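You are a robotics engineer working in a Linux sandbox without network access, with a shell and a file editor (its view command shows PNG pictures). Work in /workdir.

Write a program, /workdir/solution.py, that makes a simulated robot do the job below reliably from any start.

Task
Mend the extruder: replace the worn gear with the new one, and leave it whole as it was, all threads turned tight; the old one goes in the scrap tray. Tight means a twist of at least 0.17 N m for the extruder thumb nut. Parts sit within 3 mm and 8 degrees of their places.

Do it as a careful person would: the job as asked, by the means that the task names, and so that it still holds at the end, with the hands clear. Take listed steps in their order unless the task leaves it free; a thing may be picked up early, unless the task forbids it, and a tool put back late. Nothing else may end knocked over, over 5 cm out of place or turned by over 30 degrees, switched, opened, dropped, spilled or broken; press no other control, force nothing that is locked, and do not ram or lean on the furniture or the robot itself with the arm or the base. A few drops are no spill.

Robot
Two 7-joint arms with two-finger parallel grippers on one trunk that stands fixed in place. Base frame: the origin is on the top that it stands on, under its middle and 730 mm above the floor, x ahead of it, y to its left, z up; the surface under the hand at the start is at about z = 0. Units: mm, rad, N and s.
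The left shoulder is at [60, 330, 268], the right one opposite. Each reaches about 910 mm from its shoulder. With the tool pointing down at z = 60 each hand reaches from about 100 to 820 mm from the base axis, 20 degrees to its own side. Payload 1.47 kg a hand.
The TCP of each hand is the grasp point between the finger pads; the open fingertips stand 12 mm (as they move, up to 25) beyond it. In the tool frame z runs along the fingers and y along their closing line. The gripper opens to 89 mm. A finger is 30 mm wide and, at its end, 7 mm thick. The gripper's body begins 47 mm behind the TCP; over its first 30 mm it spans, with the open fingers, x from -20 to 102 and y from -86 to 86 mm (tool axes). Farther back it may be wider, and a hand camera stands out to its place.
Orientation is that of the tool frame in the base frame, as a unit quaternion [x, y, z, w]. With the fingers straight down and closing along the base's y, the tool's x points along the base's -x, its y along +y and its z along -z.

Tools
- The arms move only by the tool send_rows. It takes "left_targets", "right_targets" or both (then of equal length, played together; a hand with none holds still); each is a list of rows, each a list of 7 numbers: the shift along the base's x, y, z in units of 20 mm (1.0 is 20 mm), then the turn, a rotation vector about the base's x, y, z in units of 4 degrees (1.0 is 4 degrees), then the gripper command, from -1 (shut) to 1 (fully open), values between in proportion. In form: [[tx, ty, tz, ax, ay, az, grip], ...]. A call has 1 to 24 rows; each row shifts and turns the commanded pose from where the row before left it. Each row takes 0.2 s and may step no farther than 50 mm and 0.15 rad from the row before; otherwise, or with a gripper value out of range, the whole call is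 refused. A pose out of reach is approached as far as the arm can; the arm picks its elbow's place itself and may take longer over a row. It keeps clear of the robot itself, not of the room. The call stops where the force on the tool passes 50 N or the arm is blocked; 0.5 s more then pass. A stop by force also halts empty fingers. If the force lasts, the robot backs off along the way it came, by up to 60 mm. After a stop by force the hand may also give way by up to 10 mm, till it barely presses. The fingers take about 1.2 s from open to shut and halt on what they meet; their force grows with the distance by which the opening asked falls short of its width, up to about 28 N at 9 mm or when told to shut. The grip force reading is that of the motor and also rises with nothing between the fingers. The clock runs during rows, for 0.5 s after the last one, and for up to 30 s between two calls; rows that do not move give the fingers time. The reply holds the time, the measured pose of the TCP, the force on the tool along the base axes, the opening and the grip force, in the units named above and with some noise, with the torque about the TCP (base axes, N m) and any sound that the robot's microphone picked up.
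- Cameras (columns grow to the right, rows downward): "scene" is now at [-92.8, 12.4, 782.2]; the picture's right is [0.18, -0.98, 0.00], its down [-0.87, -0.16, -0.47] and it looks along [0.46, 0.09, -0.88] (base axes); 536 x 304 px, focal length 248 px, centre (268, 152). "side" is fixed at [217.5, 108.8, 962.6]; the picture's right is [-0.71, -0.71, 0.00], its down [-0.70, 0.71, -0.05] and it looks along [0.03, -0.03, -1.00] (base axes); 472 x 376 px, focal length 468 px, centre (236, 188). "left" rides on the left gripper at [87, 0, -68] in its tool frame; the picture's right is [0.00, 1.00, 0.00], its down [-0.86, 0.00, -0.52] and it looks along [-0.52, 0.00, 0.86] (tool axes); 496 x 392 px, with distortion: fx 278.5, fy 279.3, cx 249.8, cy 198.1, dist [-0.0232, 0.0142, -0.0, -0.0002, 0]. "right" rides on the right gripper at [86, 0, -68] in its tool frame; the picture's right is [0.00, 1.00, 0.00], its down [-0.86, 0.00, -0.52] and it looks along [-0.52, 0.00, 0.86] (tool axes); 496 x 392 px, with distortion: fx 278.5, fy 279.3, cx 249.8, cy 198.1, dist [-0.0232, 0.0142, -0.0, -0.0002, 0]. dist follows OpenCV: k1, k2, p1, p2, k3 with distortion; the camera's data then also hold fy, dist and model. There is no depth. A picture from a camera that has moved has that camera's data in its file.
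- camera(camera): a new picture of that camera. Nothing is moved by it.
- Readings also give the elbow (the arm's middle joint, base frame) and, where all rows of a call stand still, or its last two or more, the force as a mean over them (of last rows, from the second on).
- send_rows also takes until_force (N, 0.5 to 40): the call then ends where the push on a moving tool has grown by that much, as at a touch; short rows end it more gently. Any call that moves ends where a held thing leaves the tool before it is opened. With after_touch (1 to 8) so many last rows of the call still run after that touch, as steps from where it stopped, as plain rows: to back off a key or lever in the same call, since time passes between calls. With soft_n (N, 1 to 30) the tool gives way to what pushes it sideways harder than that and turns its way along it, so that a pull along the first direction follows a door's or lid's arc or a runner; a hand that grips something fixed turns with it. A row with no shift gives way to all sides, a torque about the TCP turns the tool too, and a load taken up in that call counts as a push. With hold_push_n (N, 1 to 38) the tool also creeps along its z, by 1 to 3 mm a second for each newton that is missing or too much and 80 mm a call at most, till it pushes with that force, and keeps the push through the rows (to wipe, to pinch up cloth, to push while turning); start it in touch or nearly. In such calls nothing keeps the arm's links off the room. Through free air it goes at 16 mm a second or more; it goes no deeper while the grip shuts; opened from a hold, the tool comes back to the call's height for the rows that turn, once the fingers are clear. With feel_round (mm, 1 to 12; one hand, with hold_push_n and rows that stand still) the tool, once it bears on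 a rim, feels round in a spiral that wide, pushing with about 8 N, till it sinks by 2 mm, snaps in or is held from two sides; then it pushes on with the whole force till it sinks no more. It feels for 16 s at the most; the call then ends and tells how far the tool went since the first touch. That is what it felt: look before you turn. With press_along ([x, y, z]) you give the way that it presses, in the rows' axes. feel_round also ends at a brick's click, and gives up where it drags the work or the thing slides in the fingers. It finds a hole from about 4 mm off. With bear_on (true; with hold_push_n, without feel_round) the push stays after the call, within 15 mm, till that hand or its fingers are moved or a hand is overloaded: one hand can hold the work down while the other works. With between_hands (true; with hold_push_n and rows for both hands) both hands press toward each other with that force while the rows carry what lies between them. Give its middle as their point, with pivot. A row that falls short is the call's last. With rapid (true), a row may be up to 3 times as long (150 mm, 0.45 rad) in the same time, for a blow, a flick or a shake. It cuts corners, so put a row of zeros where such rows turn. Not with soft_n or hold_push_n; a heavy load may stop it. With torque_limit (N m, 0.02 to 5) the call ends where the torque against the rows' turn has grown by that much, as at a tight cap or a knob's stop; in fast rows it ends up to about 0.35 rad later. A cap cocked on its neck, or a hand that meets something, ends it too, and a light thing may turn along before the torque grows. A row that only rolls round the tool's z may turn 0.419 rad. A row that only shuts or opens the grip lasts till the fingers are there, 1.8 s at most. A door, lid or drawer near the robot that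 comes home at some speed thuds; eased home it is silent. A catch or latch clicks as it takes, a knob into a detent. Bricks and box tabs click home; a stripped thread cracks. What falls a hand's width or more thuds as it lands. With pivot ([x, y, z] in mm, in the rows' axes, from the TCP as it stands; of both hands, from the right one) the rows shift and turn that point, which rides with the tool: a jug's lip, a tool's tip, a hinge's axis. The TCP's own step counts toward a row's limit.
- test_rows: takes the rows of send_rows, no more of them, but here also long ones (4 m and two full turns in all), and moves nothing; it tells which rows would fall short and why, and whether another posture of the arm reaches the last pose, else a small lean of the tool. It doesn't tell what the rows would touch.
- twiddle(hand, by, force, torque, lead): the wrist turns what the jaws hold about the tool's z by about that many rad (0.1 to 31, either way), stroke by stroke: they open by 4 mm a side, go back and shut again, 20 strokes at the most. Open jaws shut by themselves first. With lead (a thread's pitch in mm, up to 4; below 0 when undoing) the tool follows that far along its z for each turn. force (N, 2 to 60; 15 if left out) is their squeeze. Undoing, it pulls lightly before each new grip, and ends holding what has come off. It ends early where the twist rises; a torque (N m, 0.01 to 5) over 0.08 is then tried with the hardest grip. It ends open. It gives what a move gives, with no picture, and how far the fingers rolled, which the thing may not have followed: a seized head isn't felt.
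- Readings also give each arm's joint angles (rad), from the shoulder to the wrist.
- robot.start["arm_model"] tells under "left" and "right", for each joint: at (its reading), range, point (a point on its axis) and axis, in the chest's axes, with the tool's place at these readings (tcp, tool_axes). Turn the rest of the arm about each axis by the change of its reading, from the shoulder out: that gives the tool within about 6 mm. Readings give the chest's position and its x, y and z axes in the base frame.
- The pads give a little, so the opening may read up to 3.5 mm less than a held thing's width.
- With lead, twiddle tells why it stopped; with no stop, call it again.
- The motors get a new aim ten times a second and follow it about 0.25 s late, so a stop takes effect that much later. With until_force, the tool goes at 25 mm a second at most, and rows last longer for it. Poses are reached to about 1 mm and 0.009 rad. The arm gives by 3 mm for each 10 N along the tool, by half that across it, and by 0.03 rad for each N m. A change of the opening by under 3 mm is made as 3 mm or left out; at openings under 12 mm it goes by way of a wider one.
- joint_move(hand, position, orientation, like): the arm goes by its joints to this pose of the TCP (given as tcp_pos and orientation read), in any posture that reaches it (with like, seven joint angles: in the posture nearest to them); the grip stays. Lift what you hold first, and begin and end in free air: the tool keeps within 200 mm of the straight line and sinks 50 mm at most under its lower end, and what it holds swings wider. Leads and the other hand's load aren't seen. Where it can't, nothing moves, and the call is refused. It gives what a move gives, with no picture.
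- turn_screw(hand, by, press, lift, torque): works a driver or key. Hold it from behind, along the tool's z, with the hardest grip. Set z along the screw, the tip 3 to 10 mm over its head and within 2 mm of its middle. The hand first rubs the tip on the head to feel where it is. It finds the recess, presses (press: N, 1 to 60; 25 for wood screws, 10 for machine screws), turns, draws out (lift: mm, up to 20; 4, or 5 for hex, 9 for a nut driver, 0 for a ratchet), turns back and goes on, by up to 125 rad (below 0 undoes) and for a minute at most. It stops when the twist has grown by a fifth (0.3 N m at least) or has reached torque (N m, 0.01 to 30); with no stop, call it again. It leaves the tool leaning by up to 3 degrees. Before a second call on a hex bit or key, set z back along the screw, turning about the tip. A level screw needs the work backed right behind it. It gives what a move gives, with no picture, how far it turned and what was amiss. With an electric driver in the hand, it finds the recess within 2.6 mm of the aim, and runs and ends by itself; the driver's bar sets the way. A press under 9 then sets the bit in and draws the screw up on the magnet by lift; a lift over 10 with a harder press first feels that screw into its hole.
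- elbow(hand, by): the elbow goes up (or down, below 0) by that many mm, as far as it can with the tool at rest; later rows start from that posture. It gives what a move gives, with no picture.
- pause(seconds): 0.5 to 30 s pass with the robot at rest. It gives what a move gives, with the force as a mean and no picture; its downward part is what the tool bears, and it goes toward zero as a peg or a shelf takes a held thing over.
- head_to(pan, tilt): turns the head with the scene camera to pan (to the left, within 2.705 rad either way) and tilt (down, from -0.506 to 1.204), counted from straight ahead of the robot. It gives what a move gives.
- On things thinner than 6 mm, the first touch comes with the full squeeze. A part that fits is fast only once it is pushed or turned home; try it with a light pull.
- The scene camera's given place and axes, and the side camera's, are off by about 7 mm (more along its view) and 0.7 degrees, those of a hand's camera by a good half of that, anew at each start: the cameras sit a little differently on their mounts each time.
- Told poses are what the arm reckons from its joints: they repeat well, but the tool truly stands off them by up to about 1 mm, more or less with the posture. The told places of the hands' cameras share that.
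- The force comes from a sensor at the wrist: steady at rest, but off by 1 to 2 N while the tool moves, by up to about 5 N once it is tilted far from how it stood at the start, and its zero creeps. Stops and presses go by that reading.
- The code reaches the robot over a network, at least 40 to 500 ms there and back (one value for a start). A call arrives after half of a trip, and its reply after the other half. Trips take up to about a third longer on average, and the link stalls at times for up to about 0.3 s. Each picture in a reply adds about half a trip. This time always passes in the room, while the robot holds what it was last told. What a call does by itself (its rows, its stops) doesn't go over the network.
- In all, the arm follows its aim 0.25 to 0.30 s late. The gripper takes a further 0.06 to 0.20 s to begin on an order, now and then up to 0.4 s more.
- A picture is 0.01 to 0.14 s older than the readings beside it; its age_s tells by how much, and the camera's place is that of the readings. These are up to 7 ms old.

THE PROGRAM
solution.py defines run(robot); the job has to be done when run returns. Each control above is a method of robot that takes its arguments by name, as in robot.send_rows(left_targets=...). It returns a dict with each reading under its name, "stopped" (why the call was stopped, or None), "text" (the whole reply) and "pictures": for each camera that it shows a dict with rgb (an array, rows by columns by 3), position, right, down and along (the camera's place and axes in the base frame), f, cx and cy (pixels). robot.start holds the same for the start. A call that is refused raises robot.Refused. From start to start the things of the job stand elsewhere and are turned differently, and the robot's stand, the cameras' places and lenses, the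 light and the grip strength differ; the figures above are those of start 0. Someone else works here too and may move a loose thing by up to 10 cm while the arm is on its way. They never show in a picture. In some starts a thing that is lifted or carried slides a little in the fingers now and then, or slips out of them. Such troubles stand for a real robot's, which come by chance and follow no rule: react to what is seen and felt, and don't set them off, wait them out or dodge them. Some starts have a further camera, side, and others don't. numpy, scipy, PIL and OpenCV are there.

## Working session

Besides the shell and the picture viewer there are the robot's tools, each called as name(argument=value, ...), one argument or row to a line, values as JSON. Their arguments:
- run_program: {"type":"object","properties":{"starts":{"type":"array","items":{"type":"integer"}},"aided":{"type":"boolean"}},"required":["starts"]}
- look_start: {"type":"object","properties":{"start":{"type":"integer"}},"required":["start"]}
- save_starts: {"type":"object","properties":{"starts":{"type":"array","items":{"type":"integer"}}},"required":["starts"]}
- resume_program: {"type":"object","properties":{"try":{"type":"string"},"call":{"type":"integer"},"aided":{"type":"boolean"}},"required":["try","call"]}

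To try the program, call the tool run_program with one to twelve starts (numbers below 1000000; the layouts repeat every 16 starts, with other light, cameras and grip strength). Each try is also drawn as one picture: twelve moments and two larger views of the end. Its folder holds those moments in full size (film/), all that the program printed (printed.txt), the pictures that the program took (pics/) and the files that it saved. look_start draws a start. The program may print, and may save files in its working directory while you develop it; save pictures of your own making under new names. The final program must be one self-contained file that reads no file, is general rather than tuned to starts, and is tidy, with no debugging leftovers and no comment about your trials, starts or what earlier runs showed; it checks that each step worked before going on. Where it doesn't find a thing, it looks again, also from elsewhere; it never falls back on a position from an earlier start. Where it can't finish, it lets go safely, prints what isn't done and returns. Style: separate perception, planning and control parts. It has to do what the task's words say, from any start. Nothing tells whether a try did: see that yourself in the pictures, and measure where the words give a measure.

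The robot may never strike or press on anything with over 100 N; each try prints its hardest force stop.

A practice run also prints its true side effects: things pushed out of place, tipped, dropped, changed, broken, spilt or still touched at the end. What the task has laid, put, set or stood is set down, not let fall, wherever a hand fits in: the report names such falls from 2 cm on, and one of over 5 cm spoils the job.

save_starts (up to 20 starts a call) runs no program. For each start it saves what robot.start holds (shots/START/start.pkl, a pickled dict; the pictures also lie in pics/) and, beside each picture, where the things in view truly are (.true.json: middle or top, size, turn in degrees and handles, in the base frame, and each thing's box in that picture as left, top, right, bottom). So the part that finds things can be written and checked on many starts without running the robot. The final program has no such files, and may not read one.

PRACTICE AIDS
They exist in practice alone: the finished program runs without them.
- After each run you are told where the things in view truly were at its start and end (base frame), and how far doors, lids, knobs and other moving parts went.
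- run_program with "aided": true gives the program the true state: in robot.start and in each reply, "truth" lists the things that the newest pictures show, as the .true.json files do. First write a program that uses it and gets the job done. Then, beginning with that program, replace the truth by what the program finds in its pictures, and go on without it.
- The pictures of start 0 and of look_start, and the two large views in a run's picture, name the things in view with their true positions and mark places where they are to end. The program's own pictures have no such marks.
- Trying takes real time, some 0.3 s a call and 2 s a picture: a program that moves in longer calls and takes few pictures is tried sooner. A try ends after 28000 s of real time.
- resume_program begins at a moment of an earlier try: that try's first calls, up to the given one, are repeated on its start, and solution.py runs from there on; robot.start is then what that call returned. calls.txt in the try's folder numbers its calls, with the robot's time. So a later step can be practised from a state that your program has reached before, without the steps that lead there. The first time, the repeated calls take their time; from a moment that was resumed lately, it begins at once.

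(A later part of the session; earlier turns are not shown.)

```bash
cd /workdir; cat src/d_scene.py src/e_plan.py
```

```text
# ======================================================================================
# Perception: what is where
# ======================================================================================

BOARD_TOP = 9.


def disc(radius):
    size = 2 * int(radius / CELL) + 1
    return cv2.getStructuringElement(cv2.MORPH_ELLIPSE, (size, size))


def opened(mask, radius):
    return cv2.morphologyEx(mask.astype(np.uint8), cv2.MORPH_OPEN, disc(radius)) > 0


def closed(mask, radius):
    return cv2.morphologyEx(mask.astype(np.uint8), cv2.MORPH_CLOSE, disc(radius)) > 0


def patches(mask, least_area):
    _, labels, stats, _ = cv2.connectedComponentsWithStats(mask.astype(np.uint8))
    return mask & (stats[labels, cv2.CC_STAT_AREA] * CELL ** 2 >= least_area)


def signed_distance(mask):
    """For each cell, how far it lies outside the mask."""
    outside, inside = (cv2.distanceTransform(m.astype(np.uint8), cv2.DIST_L2, 5) for m in (~mask, mask))
    return np.minimum(outside, 200.) * CELL - np.minimum(inside, 200.) * CELL


class Ground:
    """A map of the table top: bare, covered by a wooden board, or cluttered by something else."""

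    def __init__(self):
        self.seen, self.bare, self.wood = (np.zeros(GRID.shape[:2], bool) for _ in range(3))
        self.measure()

    def add(self, view, solids):
        high, low = view.image.max(-1), view.image.min(-1)
        r, g, b = np.moveaxis(view.image, -1, 0)
        light = np.log(high + 30.)
        rough = np.abs(cv2.GaussianBlur(light, (0, 0), 1.) - cv2.GaussianBlur(light, (0, 0), 2.5))
        hue = (g - b) / np.maximum(r - b, 1.)
        warm = r - b > np.interp(r, (190., 235.), (0.15, 0.06)) * (r + 15.)
        brown = warm & (r - b < 0.5 * r) & (hue > 0.3) & (hue < 0.9) & (r > 90.)
        grey = (high - low < 0.16 * (high + 15.)) & (high > 60.) & (rough < 0.022) & ~brown
        bare, seen = view.plan(grey.astype(np.uint8), 0., solids)
        wood, wood_seen = view.plan(brown.astype(np.uint8), BOARD_TOP, solids)
        near = np.linalg.norm((GRID - view.camera.place)[..., :2], axis=-1) < 1.5 * view.camera.place[2]
        self.seen |= seen & near
        self.bare |= patches(opened((bare > 0) & seen & near, 12.), 9000.)
        self.wood |= patches(opened((wood > 0) & wood_seen & near, 6.), 1500.)
        self.measure()

    def measure(self):
        self.to_wood = signed_distance(closed(self.wood, 16.))
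        self.to_clutter = signed_distance(patches(opened(self.seen & ~closed(self.bare | self.wood, 20.), 10.), 4000.))
        self.to_covered = signed_distance(~self.bare | self.wood)

    @staticmethod
    def at(plane, points):
        cells = np.round((np.asarray(points)[..., :2] - GRID[0, 0, :2]) / CELL).astype(int)
        return plane[cells[..., 0].clip(0, plane.shape[0] - 1), cells[..., 1].clip(0, plane.shape[1] - 1)]


SEATED, HELD, LOOSE, LOST = 'seated', 'held', 'loose', 'lost'
FLIP = Pose(axes=turn((1., 0., 0.), 180.))


@dataclass(eq=False)
class Part:
    """A part of the extruder, and where it is now."""
    name: str
    shape: Shape
    seat: Pose           # its place on the extruder
    tips: float          # height of the fingertips over its middle in a grasp
    rest: float = 0.     # how far over its seat it comes to rest before it is fastened
    state: str = SEATED
    rise: float = 0.     # seated: how far over its seat it stands
    pose: Pose = None    # held: in the tool's frame; loose: in the base frame; lost: where it was last
    outline: Pose = None  # held: how the camera saw it in the tool's frame just after the grasp


class Scene:
    """What is known of the things on the table, kept up to date from views."""

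    def __init__(self):
        self.extruder = self.tray = None
        self.correction = Pose()
        self.ground = Ground()
        self.spinner = Part('spinner', SPINNER, Pose((0., 0., 97.5)), -4.8, 1.5)
        self.nuts = [Part(f'thumb nut {i + 1}', NUT, Pose((x, 0., 94.5)), -2.3, THREAD) for i, x in enumerate(STUDS)]
        self.cover = Part('cover', COVER, Pose((0., 0., 84.)), -2.2)
        self.worn = Part('worn gear', WORN_GEAR, Pose((0., 0., 68.)), 1.)
        self.new = Part('new gear', NEW_GEAR, Pose((0., 0., 68.)), 1., state=LOST)
        self.parts = [self.spinner, *self.nuts, self.cover, self.worn, self.new]

    def pose_of(self, part, tool=None):
        """In the base frame; None if that isn't known."""
        if part.state == SEATED and self.extruder is not None:
            return self.extruder @ part.seat.raised(part.rise)
        if part.state == HELD and tool is not None:
            return tool @ part.pose
        return part.pose if part.state == LOOSE else None

    def bodies(self, tool=None, without=()):
        """The parts whose place is known, as (piece, pose); what is held only if the tool is given."""
        placed = [(part.shape.body, self.pose_of(part, tool)) for part in self.parts if part not in without]
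        return [(body, pose) for body, pose in placed if pose is not None]

    def solids(self, tool=None, without=()):
        """The same with the extruder and the tray."""
        found = self.bodies(tool, without)
        if self.tray is not None and TRAY not in without:
            found += mounted(TRAY_WALLS, self.tray)
        if self.extruder is not None and EXTRUDER not in without:
            found += mounted([FOOT, *EXTRUDER[1:]], self.extruder)
        return found

    def fit_extruder(self, view, guess, reaches):
        seated = [part for part in self.parts if part.state == SEATED]
        others = [(part.shape.body, guess @ part.seat.raised(part.rise)) for part in seated]
        others += self.solids(view.tool, [EXTRUDER, *seated])
        return fit([view], mounted(EXTRUDER), guess, (8., 8., 0., 0., 0., 5.), reaches, others)

    def track_extruder(self, view):
        """Follows small shifts of the extruder; false if it isn't about where it was."""
        found = self.fit_extruder(view, self.extruder, (6., 3., 2.))
        if found.good and found.count >= 40:
            self.extruder = found.pose
        return found.good and found.count >= 40

    def find_extruder(self, view, near):
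        """Looks for the blue base, and tells its ends apart by the black lever."""
        for patch in scan(view, 'blue', BASE.top, 130., 100., within(near, 70.)):
            guess = patch.at_height(0. if self.extruder is None else self.extruder.place[2])
            found = self.fit_extruder(view, lever_first([view], guess), (10., 6., 4., 2.))
            if found.count >= 40 and found.support >= 0.5:
                self.extruder = found.pose
                return True
        return False

    def calibrate(self, views):
        """Finds the camera's true place on the hand, and the whole extruder, from views all around it."""
        model = mounted(EXTRUDER)
        for part in (self.spinner, *self.nuts, self.cover):
            model += mounted(part.shape.pieces[:2 if part.shape is NUT else 1], part.seat)
        found = fit(views, model, lever_first(views, self.extruder), (8., 8., 0.5, 0.2, 0.2, 4.),
                    (12., 8., 5., 3., 2., 2.), camera_freedom=(4., 4., 6., 0.5, 0.5, 0.5))
        if found.support >= 0.7:
            self.extruder, self.correction = found.pose, found.correction
        return found.support >= 0.7

    def track_tray(self, view, guess):
        """Fits the tray near the guess; false if it isn't about there."""
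        level = upright(guess.place, guess.yaw).at_height(BOARD_TOP + TRAY.height / 2)
        found = fit([view], mounted(TRAY.pieces), level, (6., 6., 2., 3., 3., 5.), (10., 6., 4., 3., 3.),
                    self.solids(view.tool, [TRAY]))
        if found.count >= 40 and found.support >= 0.45:
            self.tray = upright(found.pose.place, found.pose.yaw)
        return found.count >= 40 and found.support >= 0.45

    def find_tray(self, view, near):
        found = scan(view, 'red', 24., TRAY.length, TRAY.width, within(near, 70.), self.solids(view.tool, [TRAY]))
        return any(self.track_tray(view, patch) for patch in found)

    def lies_in_tray(self, part, view):
        """Looks for something dark within the tray's red rim, and takes it for the part."""
        dark = (view.score('red') < 0.25) & (view.image.max(-1) < 130.)
        plan, seen = view.plan(dark.astype(np.uint8), self.tray.place[2] + TRAY.height / 2)
        inside = (np.abs(self.tray.inner(GRID)[..., :2]) < [47., 37.]).all(-1)
        blob = opened((plan > 0) & seen & inside, 6.)
        if blob.any():
            part.state, part.pose = LOOSE, upright(GRID[blob].mean(0)).at_height(self.tray.place[2] + 3.)
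        return blob.any()

    def fit_part(self, part, views, guess, freedom, reaches=(6., 3., 2.)):
        """Fits a part near the guess, trying other turns of its lobes if the first doesn't suit."""
        nearby = self.solids(views[0].tool, [part])
        others = [(piece, pose) for piece, pose in nearby if not passes_through(piece, pose, guess)]
        pieces = [piece for piece in part.shape.pieces if len(others) == len(nearby) or isinstance(piece, Prism)]
        lobed, best = 0. < part.shape.period < 180., None
        for spin in np.arange(3 if lobed else 1) * part.shape.period / 3:
            found = fit(views, mounted(pieces), guess.spun(spin),
                        (*freedom[:5], 8. if lobed else freedom[5] * bool(part.shape.period)), reaches, others)
            best = found if best is None or found.merit > best.merit + 2. else best
            if best.support > 0.9:
                break
        return best

    def fit_level(self, part, view, guess):
        """Fits a part that can only have shifted sideways and turned about the vertical."""
        steep = np.abs(guess.axes[2])
        return self.fit_part(part, [view], guess, (*(4. * (steep < 0.7)), *(4. * (steep >= 0.7))))

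    def track_loose(self, part, view):
        """Follows small shifts of a loose part; false if it isn't about where it was."""
        found = self.fit_level(part, view, part.pose)
        if found.good and found.support >= 0.7:
            part.pose = teeth_down(part, [view], found.pose)
        return found.good and found.support >= 0.7

    def fit_held(self, part, view):
        """Finds how a part sits between the fingers that have just shut on it."""
        level = self.fit_level(part, view, view.tool @ part.pose)
        if level.good:
            part.pose = view.tool.inverse() @ level.pose
            part.outline = self.held_outline(part, view, part.pose)
        return level.good and part.outline is not None

    def held_outline(self, part, view, guess):
        found = self.fit_part(part, [view], view.tool @ guess, (3., 3., 3., 6., 6., 3.))
        return view.tool.inverse() @ found.pose if found.good else None

    def has_slid(self, part, view):
        """Whether a part has moved in the fingers since the grasp."""
        now = self.held_outline(part, view, part.outline)
        if now is None:
            return True
        change = part.outline.inverse() @ now
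        return np.linalg.norm(change.place) > 1.5 or change.tilt > 4.

    def sightings(self, part, view, allowed, z=12.):
        """Patches of the part's colour that no other known thing accounts for."""
        others = self.bodies(view.tool, [part])
        if part.shape.colour in ('dark', 'brass'):
            others += mounted(EXTRUDER[2:7], self.extruder)
        return scan(view, part.shape.colour, z, part.shape.length, part.shape.width, allowed, others, 4)

    def identify(self, part, views, near):
        """Finds how a loose part lies near a place, from two views; false if it isn't there."""
        if len(views) < 2:
            return False
        fits = []
        twins = [views[1].project(patch.place) for patch in self.sightings(part, views[1], within(near, 80.))]
        for patch in self.sightings(part, views[0], within(near, 60.))[:2] if twins else ():
            pixel = views[0].project(patch.place)
            pair = min(((views[0].on_level(pixel, z), views[1].on_level(twin, z))
                        for twin in twins for z in np.arange(3., 105., 1.5)), key=lambda pair: apart(*pair))
            if apart(*pair) < 12.:
                level = upright((pair[0] + pair[1]) / 2, patch.yaw)
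                fits += [self.fit_part(part, views, level @ Pose(axes=axes), (4., 4., 4., *freedom), (8., 5., 3., 2.))
                         for axes, freedom in resting_ways(part.shape)]
        if not fits:
            return False
        best = max(fits, key=lambda found: found.merit)
        if best.support < 0.8:
            leaning = self.fit_part(part, views, best.pose, (4., 4., 4., 15., 15., 15.), (8., 6., 4., 3., 2.))
            best = leaning if leaning.support > best.support + 0.1 else best
        if best.good:
            part.state, part.pose = LOOSE, teeth_down(part, views, best.pose)
        return best.good

    def rise_of(self, part, view):
        """How far the part stands over its seat; None if the view doesn't show it there."""
        seat = self.extruder @ part.seat
        fits = [self.fit_part(part, [view], seat.raised(rise), (0.3, 0.3, 3., 0., 0., 3.)) for rise in {0., part.rest}]
        best = max(fits, key=lambda found: found.merit)
        return seat.inner(best.pose.place)[2] if best.count >= 12 and best.support >= 0.45 else None


def within(place, radius):
    return np.linalg.norm(GRID[..., :2] - np.asarray(place)[:2], axis=-1) < radius


def lever_first(views, extruder):
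    """The extruder's pose, turned end for end if that is where the black lever shows."""
    ways = [extruder, extruder.spun(180.)]
    knobs = np.array([[way.outer(LEVER_KNOB) for way in ways]])
    return ways[sum(view.sample(view.score('dark'), view.project(knobs))[0] for view in views).argmax()]


def teeth_down(part, views, pose):
    """The pose, with a gear's z pointing away from its teeth."""
    return pose @ FLIP if part.shape is NEW_GEAR and teeth_side(views, pose) > 0 else pose


def passes_through(piece, pose, part_pose):
    """Whether a piece is a stud or the shaft that a part sits on."""
    return piece.top == SHAFT_TOP and piece.distance(pose.inner(part_pose.place)) < 2.


def resting_ways(shape):
    """The ways in which a part can lie on a level top, each with its freedom to turn."""
    ways = [(np.eye(3), (0., 0., 8.))]
    if shape in (NUT, SPINNER):
        ways.append((FLIP.axes, (0., 0., 8.)))
    if shape is not COVER:
        yaws = np.arange(0., 360. if shape in (NUT, SPINNER) else 180., 45.)
        ways += [(turn(UP, yaw) @ turn((0., 1., 0.), 90.), (20., 0., 0.)) for yaw in yaws]
    return ways
# ======================================================================================
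# Planning: routes, and choices of poses for a hand as lists of (cost, pose)
# ======================================================================================

CARRY = 150.
ABOVE_ALL = 320.
MOST_LEAN = 68.


@lru_cache
def hand_points(opening):
    """Points all over the hand, in the tool's axes; closest together on the fingertips."""
    points = []
    for piece in hand_pieces(opening):
        spacing = 3. if piece.top > 0. else 12.
        ring = piece.outline[::int(spacing / 3)]
        for z in np.linspace(piece.bottom, piece.top, int(min(piece.top - piece.bottom, 90.) / (spacing + 2.)) + 2):
            points.append(np.c_[ring, np.full(len(ring), z)])
        for share in (0.3, 0.65):
            points.append(np.c_[share * ring + (1 - share) * ring.mean(0), np.full(len(ring), piece.top)])
    return np.vstack(points)


def gaps(scene, tool, opening, solids):
    """How far the hand stays from the table and the solids, and how far also from what is only mapped.

    Heights are known best and count fourfold. Clutter, whose height is unknown, counts as a steep heap.
    """
    ground, points = scene.ground, tool.outer(hand_points(round(opening)))
    z, to_clutter = points[:, 2], ground.at(ground.to_clutter, points)
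    sure = 4. * z.min()
    for piece, pose in solids:
        near = points[np.linalg.norm(points - pose.outer(piece.middle), axis=1) < piece.radius + 15.]
        sure = piece.distance(pose.inner(near)).min(initial=sure)
    boards = np.maximum(ground.at(ground.to_wood, points), 4. * (z - BOARD_TOP))
    heaps = np.maximum(to_clutter, (z - np.minimum(25. - 2. * to_clutter, 260.)) / 2)
    return sure, min(sure, boards.min(), heaps.min())


def with_risk(scene, options, opening, solids, wanted=12., least=-2.):
    """Adds to each cost what the lack of room costs, and leaves out the poses that would hit a solid."""
    rooms = [gaps(scene, pose, opening, solids) for _, pose in options]
    return [(cost + (12. * max(1. - likely / wanted, 0.)) ** 2, pose)
            for (cost, pose), (sure, likely) in zip(options, rooms) if sure > least]


def overhead(pose, height=CARRY):
    return pose.at_height(max(pose.place[2], height))


def rolls(start, angle, step=94.):
    """Poses that turn a hand with its fingers down by that angle about the vertical."""
    return [start.spun(-part) for part in np.linspace(0., angle, int(abs(angle) / step) + 2)[1:]]


def routes(scene, start, goal, twist, opening, hub):
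    """Ways up, across and down, with the twist made at the goal, at the start or at a hub."""
    solids = scene.solids()
    least = min(5., *(gaps(scene, overhead(end), opening, solids)[1] for end in (start, goal)))
    for height in (CARRY, ABOVE_ALL):
        first, last = overhead(start, height), overhead(goal, height)
        for place in (last.place, first.place, [*hub, max(first.place[2], 200.)]):
            turning = hand_pose(place, hand_yaw(start))
            route = [first, turning, *rolls(turning, twist), last, goal]
            passed = [pose for a, b in zip(route, route[1:-1]) for pose in steps(a, b, 40., 30.)]
            if all(gaps(scene, pose, opening, solids)[1] >= least for pose in passed):
                yield route


def steps(start, end, stride, rate=None):
    """Even steps from pose to pose; the hand may roll about its own z faster than it turns otherwise."""
    shift = end.place - start.place
    swing = Rotation.from_matrix(start.axes.T @ end.axes).as_rotvec(degrees=True)
    rolling = np.linalg.norm(shift) < 0.2 and np.linalg.norm(swing[:2]) < 0.01
    count = int(max(np.linalg.norm(shift) / stride, np.linalg.norm(swing) / (rate or (23.6 if rolling else 8.3)))) + 1
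    return [Pose(start.place + share * shift, start.nudged([0., 0., 0., *(share * swing)]).axes)
            for share in np.arange(1, count + 1) / count]


def viewing_poses(scene, point, height, opening, used=()):
    """Poses from which the hand's camera sees a point, best from another side than the poses used."""
    options, solids = [], scene.solids()
    for lift, cost in ((0., 0.), (55., 25.), (max(ABOVE_ALL - height, 110.), 70.)):
        back = max(0.4 * (height + lift - point[2]) - 60., 0.)
        for yaw in range(0, 360, 30):
            pose = hand_pose([*(point - back * heading(yaw))[:2], height + lift], yaw)
            alike = sum(max(1. - abs(wrap(yaw - hand_yaw(other))) * len(used) ** 0.6 / 170., 0.) for other in used)
            eye = pose.outer((86., 0., -68.))
            hidden = any(piece.hides(at.inner([point]), at.inner(eye), 4.)[0] for piece, at in solids
                         if piece.distance(at.inner(point)) > 4.) and point[2] < 40.
            options.append((cost + 100. * alike + 40. * hidden, pose))
    return with_risk(scene, options, opening, solids)


def open_width(part):
    return part.shape.width + 12.


def lowest(part, pose):
    return pose.outer(part.shape.body.corners)[:, 2].min()


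def grasp_poses(scene, part):
    """Grasps from above. A part that lies is best taken with its top towards the camera and off the pads'
    middle, since the hand can then lean over to stand it up."""
    pose, tips = scene.pose_of(part), part.tips
    if part.state == SEATED:
        yaws = [(0., pose.yaw + a) for a in range(0, 360, 30 if part.shape is NUT else 180)]
        offsets = [(0., 0.)]
    elif pose.tilt < 8. or part.shape is COVER:
        yaws = [(0.1 * abs(wrap(a, 180.)) * (part.shape is SPINNER), pose.yaw + a)
                for a in range(0, 360, 180 if part.shape is COVER else 15)]
        offsets = [(0., 0.), (25., 4.), (25., -4.), (50., 8.), (50., -8.)]
    else:
        tips = max(-5., lowest(part, pose) + 3. - pose.place[2])
        away = bearing(-pose.axes[:, 2])
        yaws = [(0., away), (90., away + 180.), (130., away + 90.), (130., away - 90.)]
        yaws = [(0., a) for a in range(0, 360, 30)] if pose.tilt > 172. else yaws
        offsets = [(0., 9.), (10., 11.), (10., 7.), (90., 0.), (100., -8.)]
    middle = pose.place + (tips + tip_reach(part.shape.width)) * UP
    return [(first + second, hand_pose(middle - offset * heading(yaw), yaw))
            for first, yaw in yaws for second, offset in offsets]


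def held_squarely(part):
    """Whether a held part can go on its seat as it is; a nut has to lie on the axis that the hand rolls about."""
    return (FLIP @ part.pose).tilt < 8. and (part.shape is not NUT or np.hypot(*part.pose.place[:2]) < 2.)


def seating_poses(scene, part):
    """Poses that bring a held part to its seat, best turned as it was."""
    seat, period = scene.extruder @ part.seat, part.shape.period
    if part.shape in (COVER, SPINNER):
        natural = seat.yaw - (hand_pose((0., 0., 0.), 0.) @ part.pose).yaw
        yaws = [(60. * (spin != 0.), natural + spin) for spin in np.arange(0., 360., period)]
    else:
        yaws = [(0., seat.yaw + a) for a in range(0, 360, 30 if part.shape is NUT else 180)]
    return [(cost, hand_pose(seat.place - hand_pose((0., 0., 0.), yaw).outer(part.pose.place), yaw))
            for cost, yaw in yaws]


def free_spots(scene, part, shoulders):
    """Bare places near the extruder with room all around, and where the hand may turn as it likes."""
    cells, radius = GRID[::5, ::5].reshape(-1, 3), part.shape.length / 2
    bare = scene.ground.at(scene.ground.to_covered, cells) - radius
    cells, bare = cells[bare > 6.], bare[bare > 6.]
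    costs = 0.08 * np.linalg.norm(cells - scene.extruder.place, axis=1) + 1.5 * (30. - bare).clip(0.)
    for piece, pose in scene.solids(without=[part]):
        gap = piece.distance(pose.inner(cells + pose.outer(piece.middle)[2] * UP)) - radius
        costs += 2. * ((60. if piece is FOOT else 35.) - gap).clip(0.) + 1000. * (gap < 8.)
    own, other = (np.linalg.norm((cells - shoulder)[:, :2], axis=1) for shoulder in shoulders)
    costs += 0.5 * ((own - 600.).clip(0.) + (280. - other).clip(0.) + (230. - cells[:, 0]).clip(0.))
    costs += 0.3 * (70. - scene.ground.at(scene.ground.to_clutter, cells)).clip(0.)
    spots = []
    while len(spots) < 6 and costs.min(initial=1000.) < 1000.:
        spots.append((costs.min(), cells[costs.argmin()]))
        costs = costs + 1000. * (np.linalg.norm(cells - spots[-1][1], axis=1) < 35.)
    return spots


def set_down_poses(scene, part, spots, right_it):
    """Poses that rest a held part on one of the spots, with the hand leaning if that stands the part up."""
    top = part.pose.axes[:, 2]
    needed = np.degrees(np.arctan2(top[0], -top[2]))
    lean = min(needed % 360., MOST_LEAN) if needed > 0. or needed < -160. else needed * (needed > -20.)
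    leans = [(0., lean), (150., 0.)] if right_it and abs(top[1]) < 0.5 and abs(needed) > 3. else [(0., 0.)]
    options = []
    for first, lean in leans:
        for yaw in range(0, 360, 30):
            tool = hand_pose((0., 0., 0.), yaw, lean)
            held = tool @ part.pose
            options += [(first + second, tool.shifted(spot - [*held.place[:2], lowest(part, held)]))
                        for second, spot in spots]
    return with_risk(scene, options, open_width(part), scene.solids())


def scrapping_poses(scene, part):
    """Poses that rest a held part in the tray; where that overhangs its board, on the side that doesn't."""
    spots = [(0.4 * np.hypot(x, y), scene.tray.outer((x, y, TRAY_FLOOR)))
             for x, y in ((0., 0.), (18., 0.), (-18., 0.), (0., 10.), (0., -10.))]
    borne = [(cost + max(scene.ground.at(scene.ground.to_covered, spot), -70.), spot) for cost, spot in spots]
    return set_down_poses(scene, part, borne, False)


def holding_poses(scene, shoulder, working_hand):
    """Poses in which shut fingers bear on the extruder's base, as far in from its edge as there is room."""
    spots = [(-min(65. - abs(x), 50. - abs(y)), scene.extruder.outer((x, y, BASE.top)))
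             for x in (-54., -46., -38., 0., 38., 46., 54.) for y in (-39., 0., 39.) if abs(x) + abs(y) > 0.]
    solids = [(piece, pose) for piece, pose in scene.solids() if piece is not FOOT] + working_hand
    homeward, options = bearing(shoulder - scene.extruder.place), []
    for yaw in [yaw for yaw in scene.extruder.yaw + np.arange(0., 360., 30.) if abs(wrap(yaw - homeward)) < 120.]:
        for lean, twist in ((50., 90.), (50., -90.), (35., 90.), (35., -90.), (28., 180.), (16., 180.)):
            tool = hand_pose((0., 0., 0.), yaw, lean).spun(twist)
            tips = tool.outer(np.vstack([piece.corners for piece in finger_pieces(0.)]))
            contact = tips[tips[:, 2] < tips[:, 2].min() + 0.5].mean(0)
            wrist = scene.extruder.place - 300. * tool.axes[:, 2]
            awkward = 0.15 * abs(wrap(yaw - homeward)) + 0.2 * max(220. - wrist[0], 0.)
            poses = [(cost + awkward, tool.shifted(spot - contact)) for cost, spot in spots]
            roomy = [option for option in with_risk(scene, poses, 0., solids, 6., 4.)
                     if gaps(scene, option[1].raised(8.), 0., solids)[0] > 3.]
            options += sorted(roomy, key=lambda option: option[0])[:1]
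    return options


def backed_off(pose):
    """Where a leaning hand comes in from."""
    return pose.shifted(70. * heading(bearing(-pose.axes[:, 2])) + 60. * UP)
```

```bash
cd /workdir; cat src/f_arm.py src/g_scout.py
```

```text
# ======================================================================================
# Control: one arm
# ======================================================================================

class Setback(Exception):
    """A step went wrong in a way that another try may mend."""


class NoWay(Setback):
    """None of the poses in question can be reached."""


class Arm:
    """Moves one hand along poses. aim is the pose last commanded, and tool the one measured."""

    def __init__(self, robot, side):
        self.robot, self.side, self.sounds = robot, side, ''
        self.read(robot.start)
        self.aim, self.asked = self.tool, self.opening
        model = robot.start['arm_model'][side]
        self.shoulder = np.array(model['point'][0])
        self.sense = -np.sign(self.tool.axes[:, 2] @ model['axis'][-1])
        self.shunned, self.chosen = [], None

    def read(self, reply):
        place, quaternion, self.opening, force, torque, joints = (
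            reply[f'{self.side}_{name}']
            for name in ('tcp_pos', 'orientation', 'width', 'wrist_force', 'ft_torque', 'joint angles'))
        self.tool = Pose(place, Rotation.from_quat(quaternion).as_matrix())
        self.force, self.torque, self.wrist = np.array(force), np.array(torque), np.degrees(joints[-1])
        self.stopped, self.text = reply['stopped'] or '', reply['text']
        self.sounds += ' '.join(re.findall(r'heard: .*', self.text))

    @property
    def wound(self):
        """How far the wrist stands from its middle, anticlockwise as seen from above."""
        return self.sense * self.wrist

    def rows(self, poses):
        """The rows that lead through the poses, in whole tenths of a millimetre, and where they end."""
        rows, last = [], self.aim
        for pose in poses:
            shift = np.round(pose.place - last.place, 1)
            swing = Rotation.from_matrix(pose.axes @ last.axes.T).as_rotvec(degrees=True)
            rows.append([float(v) for v in (*(shift / 20.), *(swing / 4.), np.clip(self.asked / 44.5 - 1., -1., 1.))])
            last = Pose(last.place + shift, pose.axes)
        return {f'{self.side}_targets': rows}, last

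    def reach(self, poses):
        """How many of the poses the arm would get to, one after the other."""
        short = re.search(r'fall short: rows? (\d+)', self.robot.test_rows(**self.rows(poses)[0])['text'])
        return int(short.group(1)) - 1 if short else len(poses)

    def send(self, poses, **options):
        """Plays the poses as rows; false if the arm stopped or fell short."""
        for first in range(0, len(poses), 24):
            rows, end = self.rows(poses[first:first + 24])
            self.read(self.robot.send_rows(**rows, **options))
            if "lies on the row's line" in self.text:
                way = unit(end.place - self.aim.place)
                self.aim = Pose(self.aim.place + way * (way @ (self.tool.place - self.aim.place)), end.axes)
                return False
            if self.stopped or 'out of reach' in self.text or 'hold_push_n' in options:
                self.aim = self.tool
                return False
            self.aim = end
        return True

    def move(self, *poses, stride=45., **options):
        legs = zip((self.aim, *poses), poses)
        return self.send([pose for a, b in legs if a.differs(b) > 0.05 for pose in steps(a, b, stride)], **options)

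    def go(self, *poses, stride=45., **options):
        """A move that nothing ought to stop."""
        if not self.move(*poses, stride=stride, **options):
            raise Setback(f'the {self.side} hand was stopped on its way ({self.stopped or "out of reach"})')

    def true_to(self, goal):
        """The aim that makes up for how far sideways the tool now hangs off its aim."""
        return goal.shifted(((self.aim.place - self.tool.place) * [1., 1., 0.]).clip(-1.5, 1.5))

    def grip(self, opening):
        self.asked = opening
        self.send([self.aim])

    def roll(self, angle, rate=23.6, rise=0., **options):
        """Rolls anticlockwise as seen from above; returns how far the hand turned, and whether it got through."""
        wound, yaw = self.wound, hand_yaw(self.tool)
        shares = np.linspace(0., 1., int(abs(angle) / rate) + 2)[1:]
        through = self.send([self.aim.spun(-share * angle).raised(share * rise) for share in shares], **options)
        roughly = self.wound - wound
        return roughly + wrap(hand_yaw(self.tool) - yaw - roughly), through

    def roll_limits(self):
        """How far the wrist can be wound either way with the hand at this place."""
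        limits = []
        for way in (-1., 1.):
            room = max(155. - way * self.wound, 0.)
            poses = rolls(self.aim, way * room, 15.)
            reached = self.reach(poses)
            limits.append(self.wound + way * room * (1. if reached == len(poses) else max(reached - 1, 0) / len(poses)))
        return limits

    def twist_to(self, goal):
        """The turn about the vertical that leads to the goal with the wrist least wound, and that winding."""
        swing = wrap(bearing(goal.place - self.shoulder) - bearing(self.aim.place - self.shoulder))
        wound = wrap(self.wound + hand_yaw(goal) - hand_yaw(self.aim) - swing)
        return wound - self.wound + swing, wound

    def travel(self, scene, options, stop=overhead):
        """Takes the cheapest pose that the arm can reach, goes as far as stop(pose), and returns the pose."""
        def cost(option):
            twist, wound = self.twist_to(option[1])
            tried = sum(option[1].differs(pose) < 20. for pose in self.shunned)
            return option[0] + 0.03 * abs(twist) + max(abs(wound) - 135., 0.) + 40. * tried

        hub = (340., 0.3 * self.shoulder[1])
        for _, goal in sorted(options, key=cost)[:40]:
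            for route in routes(scene, self.aim, stop(goal), self.twist_to(goal)[0], self.opening, hub):
                reached = self.reach([*route, goal])
                if reached > len(route):
                    self.go(*route)
                    if self.tool.differs(self.aim) > 2.5:
                        self.aim = self.tool
                        self.go(route[-1])
                    self.chosen = goal
                    return goal
                if reached >= len(route) - 1:
                    break
        raise NoWay(f'the {self.side} hand finds no clear way to its goal')

    def shun(self):
        """Makes the goal last chosen less likely to be chosen again."""
        self.shunned += [] if self.chosen is None else [self.chosen]

    def bear_down(self, force):
        """From a touch, sinks in small steps until the hand pushes that hard; the push then stays."""
        zero = self.force[2]
        for _ in range(16):
            self.go(self.aim.raised(-0.7))
            if self.force[2] - zero > force:
                return
        raise Setback(f'the {self.side} hand finds nothing firm to bear on')

    def pull(self, most, zero):
        """Draws upwards in small steps; true once that goes freely, false if it takes more than most."""
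        start, load = self.tool, 0.
        for _ in range(30):
            self.go(self.aim.raised(np.clip(0.25 * (most - load), 0.6, 2.5)))
            load, risen = zero - self.force[2], self.tool.place[2] - start.place[2]
            if risen > 2.5 and load < min(most, 4.):
                return True
            if load > most or risen > 5.:
                break
        self.go(self.aim.at_height(start.place[2]), stride=1.5)
        return False
# ======================================================================================
# Control: looking for things with the working hand's camera
# ======================================================================================

WORK_AREA = (GRID[..., 0] > 70.) & within((60., -330.), 710.)


class Scout:
    """Takes the camera to where it sees a thing, and enters what it finds in the scene."""

    def __init__(self, robot, scene, hand):
        self.robot, self.scene, self.hand = robot, scene, hand
        self.to_tool = told_pose(robot.start['pictures'][hand.side]).inner(hand.tool.place)

    def look(self):
        """The camera's place is reckoned from the TCP, so that all its errors turn with the hand."""
        hand = self.hand
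        picture = self.robot.camera(camera=hand.side)['pictures'][hand.side]
        place = hand.tool.place - told_pose(picture).axes @ self.to_tool
        return View({**picture, 'position': place}, hand.tool, hand.opening, self.scene.correction)

    def views_of(self, point, height, count):
        """Yields views of a point from different sides, as far as the arm gets there."""
        used = []
        for _ in range(count):
            options = viewing_poses(self.scene, point, height, self.hand.opening, used)
            try:
                used.append(self.hand.travel(self.scene, options))
            except NoWay:
                return
            yield self.look()

    def outlooks(self, near, first):
        """Yields wide views: those at hand, of a likely place, from the head, and at last of all the table."""
        yield from first
        if near is not None:
            yield from self.views_of(near * [1., 1., 0.], 260., 2)
        yield View(self.robot.camera(camera='scene')['pictures']['scene'])
        for point in ((340., -60.), (340., 220.), (180., 80.), (200., -200.)):
            yield from self.views_of(np.array([*point, 0.]), ABOVE_ALL, 2)
        yield View(self.robot.camera(camera='scene')['pictures']['scene'])

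    def search(self, name, spot, examine, near=None, first=()):
        """Examines the places that spot finds in one wide view after another, until one is the thing."""
        tried = []
        for view in self.outlooks(near, first):
            places = [patch.place for patch in spot(view)]
            for place in places if near is None else sorted(places, key=partial(apart, near)):
                if all(apart(place, other) > 25. for other in tried):
                    tried.append(place)
                    if examine(place):
                        return
        raise Setback(f'the {name} is nowhere to be seen')

    def find_extruder(self, near=None, first=()):
        def examine(place):
            return any(self.scene.find_extruder(view, place) for view in self.views_of(place, ABOVE_ALL, 2))

        self.search('extruder', lambda view: scan(view, 'blue', BASE.top, 130., 100., WORK_AREA), examine, near, first)

    def spot_tray(self, near, height=250.):
        return any(self.scene.find_tray(view, near) for view in self.views_of(near, height, 2))

    def find_tray(self, near=None, first=()):
        def spot(view):
            solids = self.scene.solids(view.tool, [TRAY])
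            return scan(view, 'red', 24., TRAY.length, TRAY.width, WORK_AREA, solids)

        self.search('scrap tray', spot, self.spot_tray, near, first)

    def find_part(self, part, first=()):
        """Finds a lost part, starting where it was last; the new gear is first sought near the tray."""
        scene = self.scene
        near = (scene.tray if part.pose is None else part.pose).place
        self.hand.go(overhead(self.hand.aim), stride=20.)
        self.hand.grip(89.)
        if part.pose is not None and apart(near, scene.extruder.place) < 80. and self.seen_seated(part):
            return
        allowed = WORK_AREA & (scene.ground.to_clutter > -20.)
        self.search(part.name, lambda view: scene.sightings(part, view, allowed),
                    lambda place: scene.identify(part, list(self.views_of(place, CARRY, 2)), place), near, first)

    def seen_seated(self, part):
        """Looks from here and from two sides whether a part is on its seat, and notes how high it stands."""
        for view in chain([self.look()], self.views_of(self.scene.extruder.outer(part.seat.place), CARRY, 2)):
            rise = self.scene.rise_of(part, view) if self.scene.track_extruder(view) else None
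            if rise is not None:
                part.state, part.rise = SEATED, rise
                return True
        return False

    def watch_extruder(self):
        """Makes sure from here that the extruder is still where it was, and returns the view."""
        view = self.look()
        if not self.scene.track_extruder(view):
            self.find_extruder(self.scene.extruder.place)
            raise Setback('the extruder was not where it had been')
        return view

    def visit_tray(self):
        """Goes over the tray, wherever it is by now."""
        if not self.spot_tray(self.scene.tray.place, 170.):
            self.find_tray(self.scene.tray.place)

    def watch_tray(self):
        if not self.scene.track_tray(self.look(), self.scene.tray):
            raise Setback('the scrap tray was not where it had been')

    def seen_in_tray(self, part):
        scene = self.scene
        self.visit_tray()
        views = chain([self.look()], self.views_of(scene.tray.place, 220., 2))
        return any(scene.track_tray(view, scene.tray) and scene.lies_in_tray(part, view) for view in views)

    def watch(self, part):
        if part.state == SEATED:
            self.watch_extruder()
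        elif not self.scene.track_loose(part, self.look()):
            part.state = LOST
            raise Setback(f'the {part.name} was not where it had been')

    def survey(self):
        """Finds the extruder, calibrates the camera on it, maps the table, and finds the tray and the new gear."""
        scene = self.scene
        overview = View(self.robot.start['pictures']['scene'])
        self.find_extruder(first=[overview])
        wide = list(self.views_of(scene.extruder.place, ABOVE_ALL, 3))
        for view in wide:
            scene.ground.add(view, scene.solids())
        close = list(self.views_of(scene.extruder.place + 70. * UP, 165., 4))
        if len(close) < 3 or not scene.calibrate(close):
            raise Setback('the close views of the extruder do not agree')
        for view in wide:
            view.camera = view.told @ scene.correction
        self.find_tray(first=[*wide, overview])
        wide.insert(0, self.look())
        scene.ground = Ground()
        for view in wide:
            scene.ground.add(view, scene.solids())
        self.find_part(scene.new, [*wide, overview])
```

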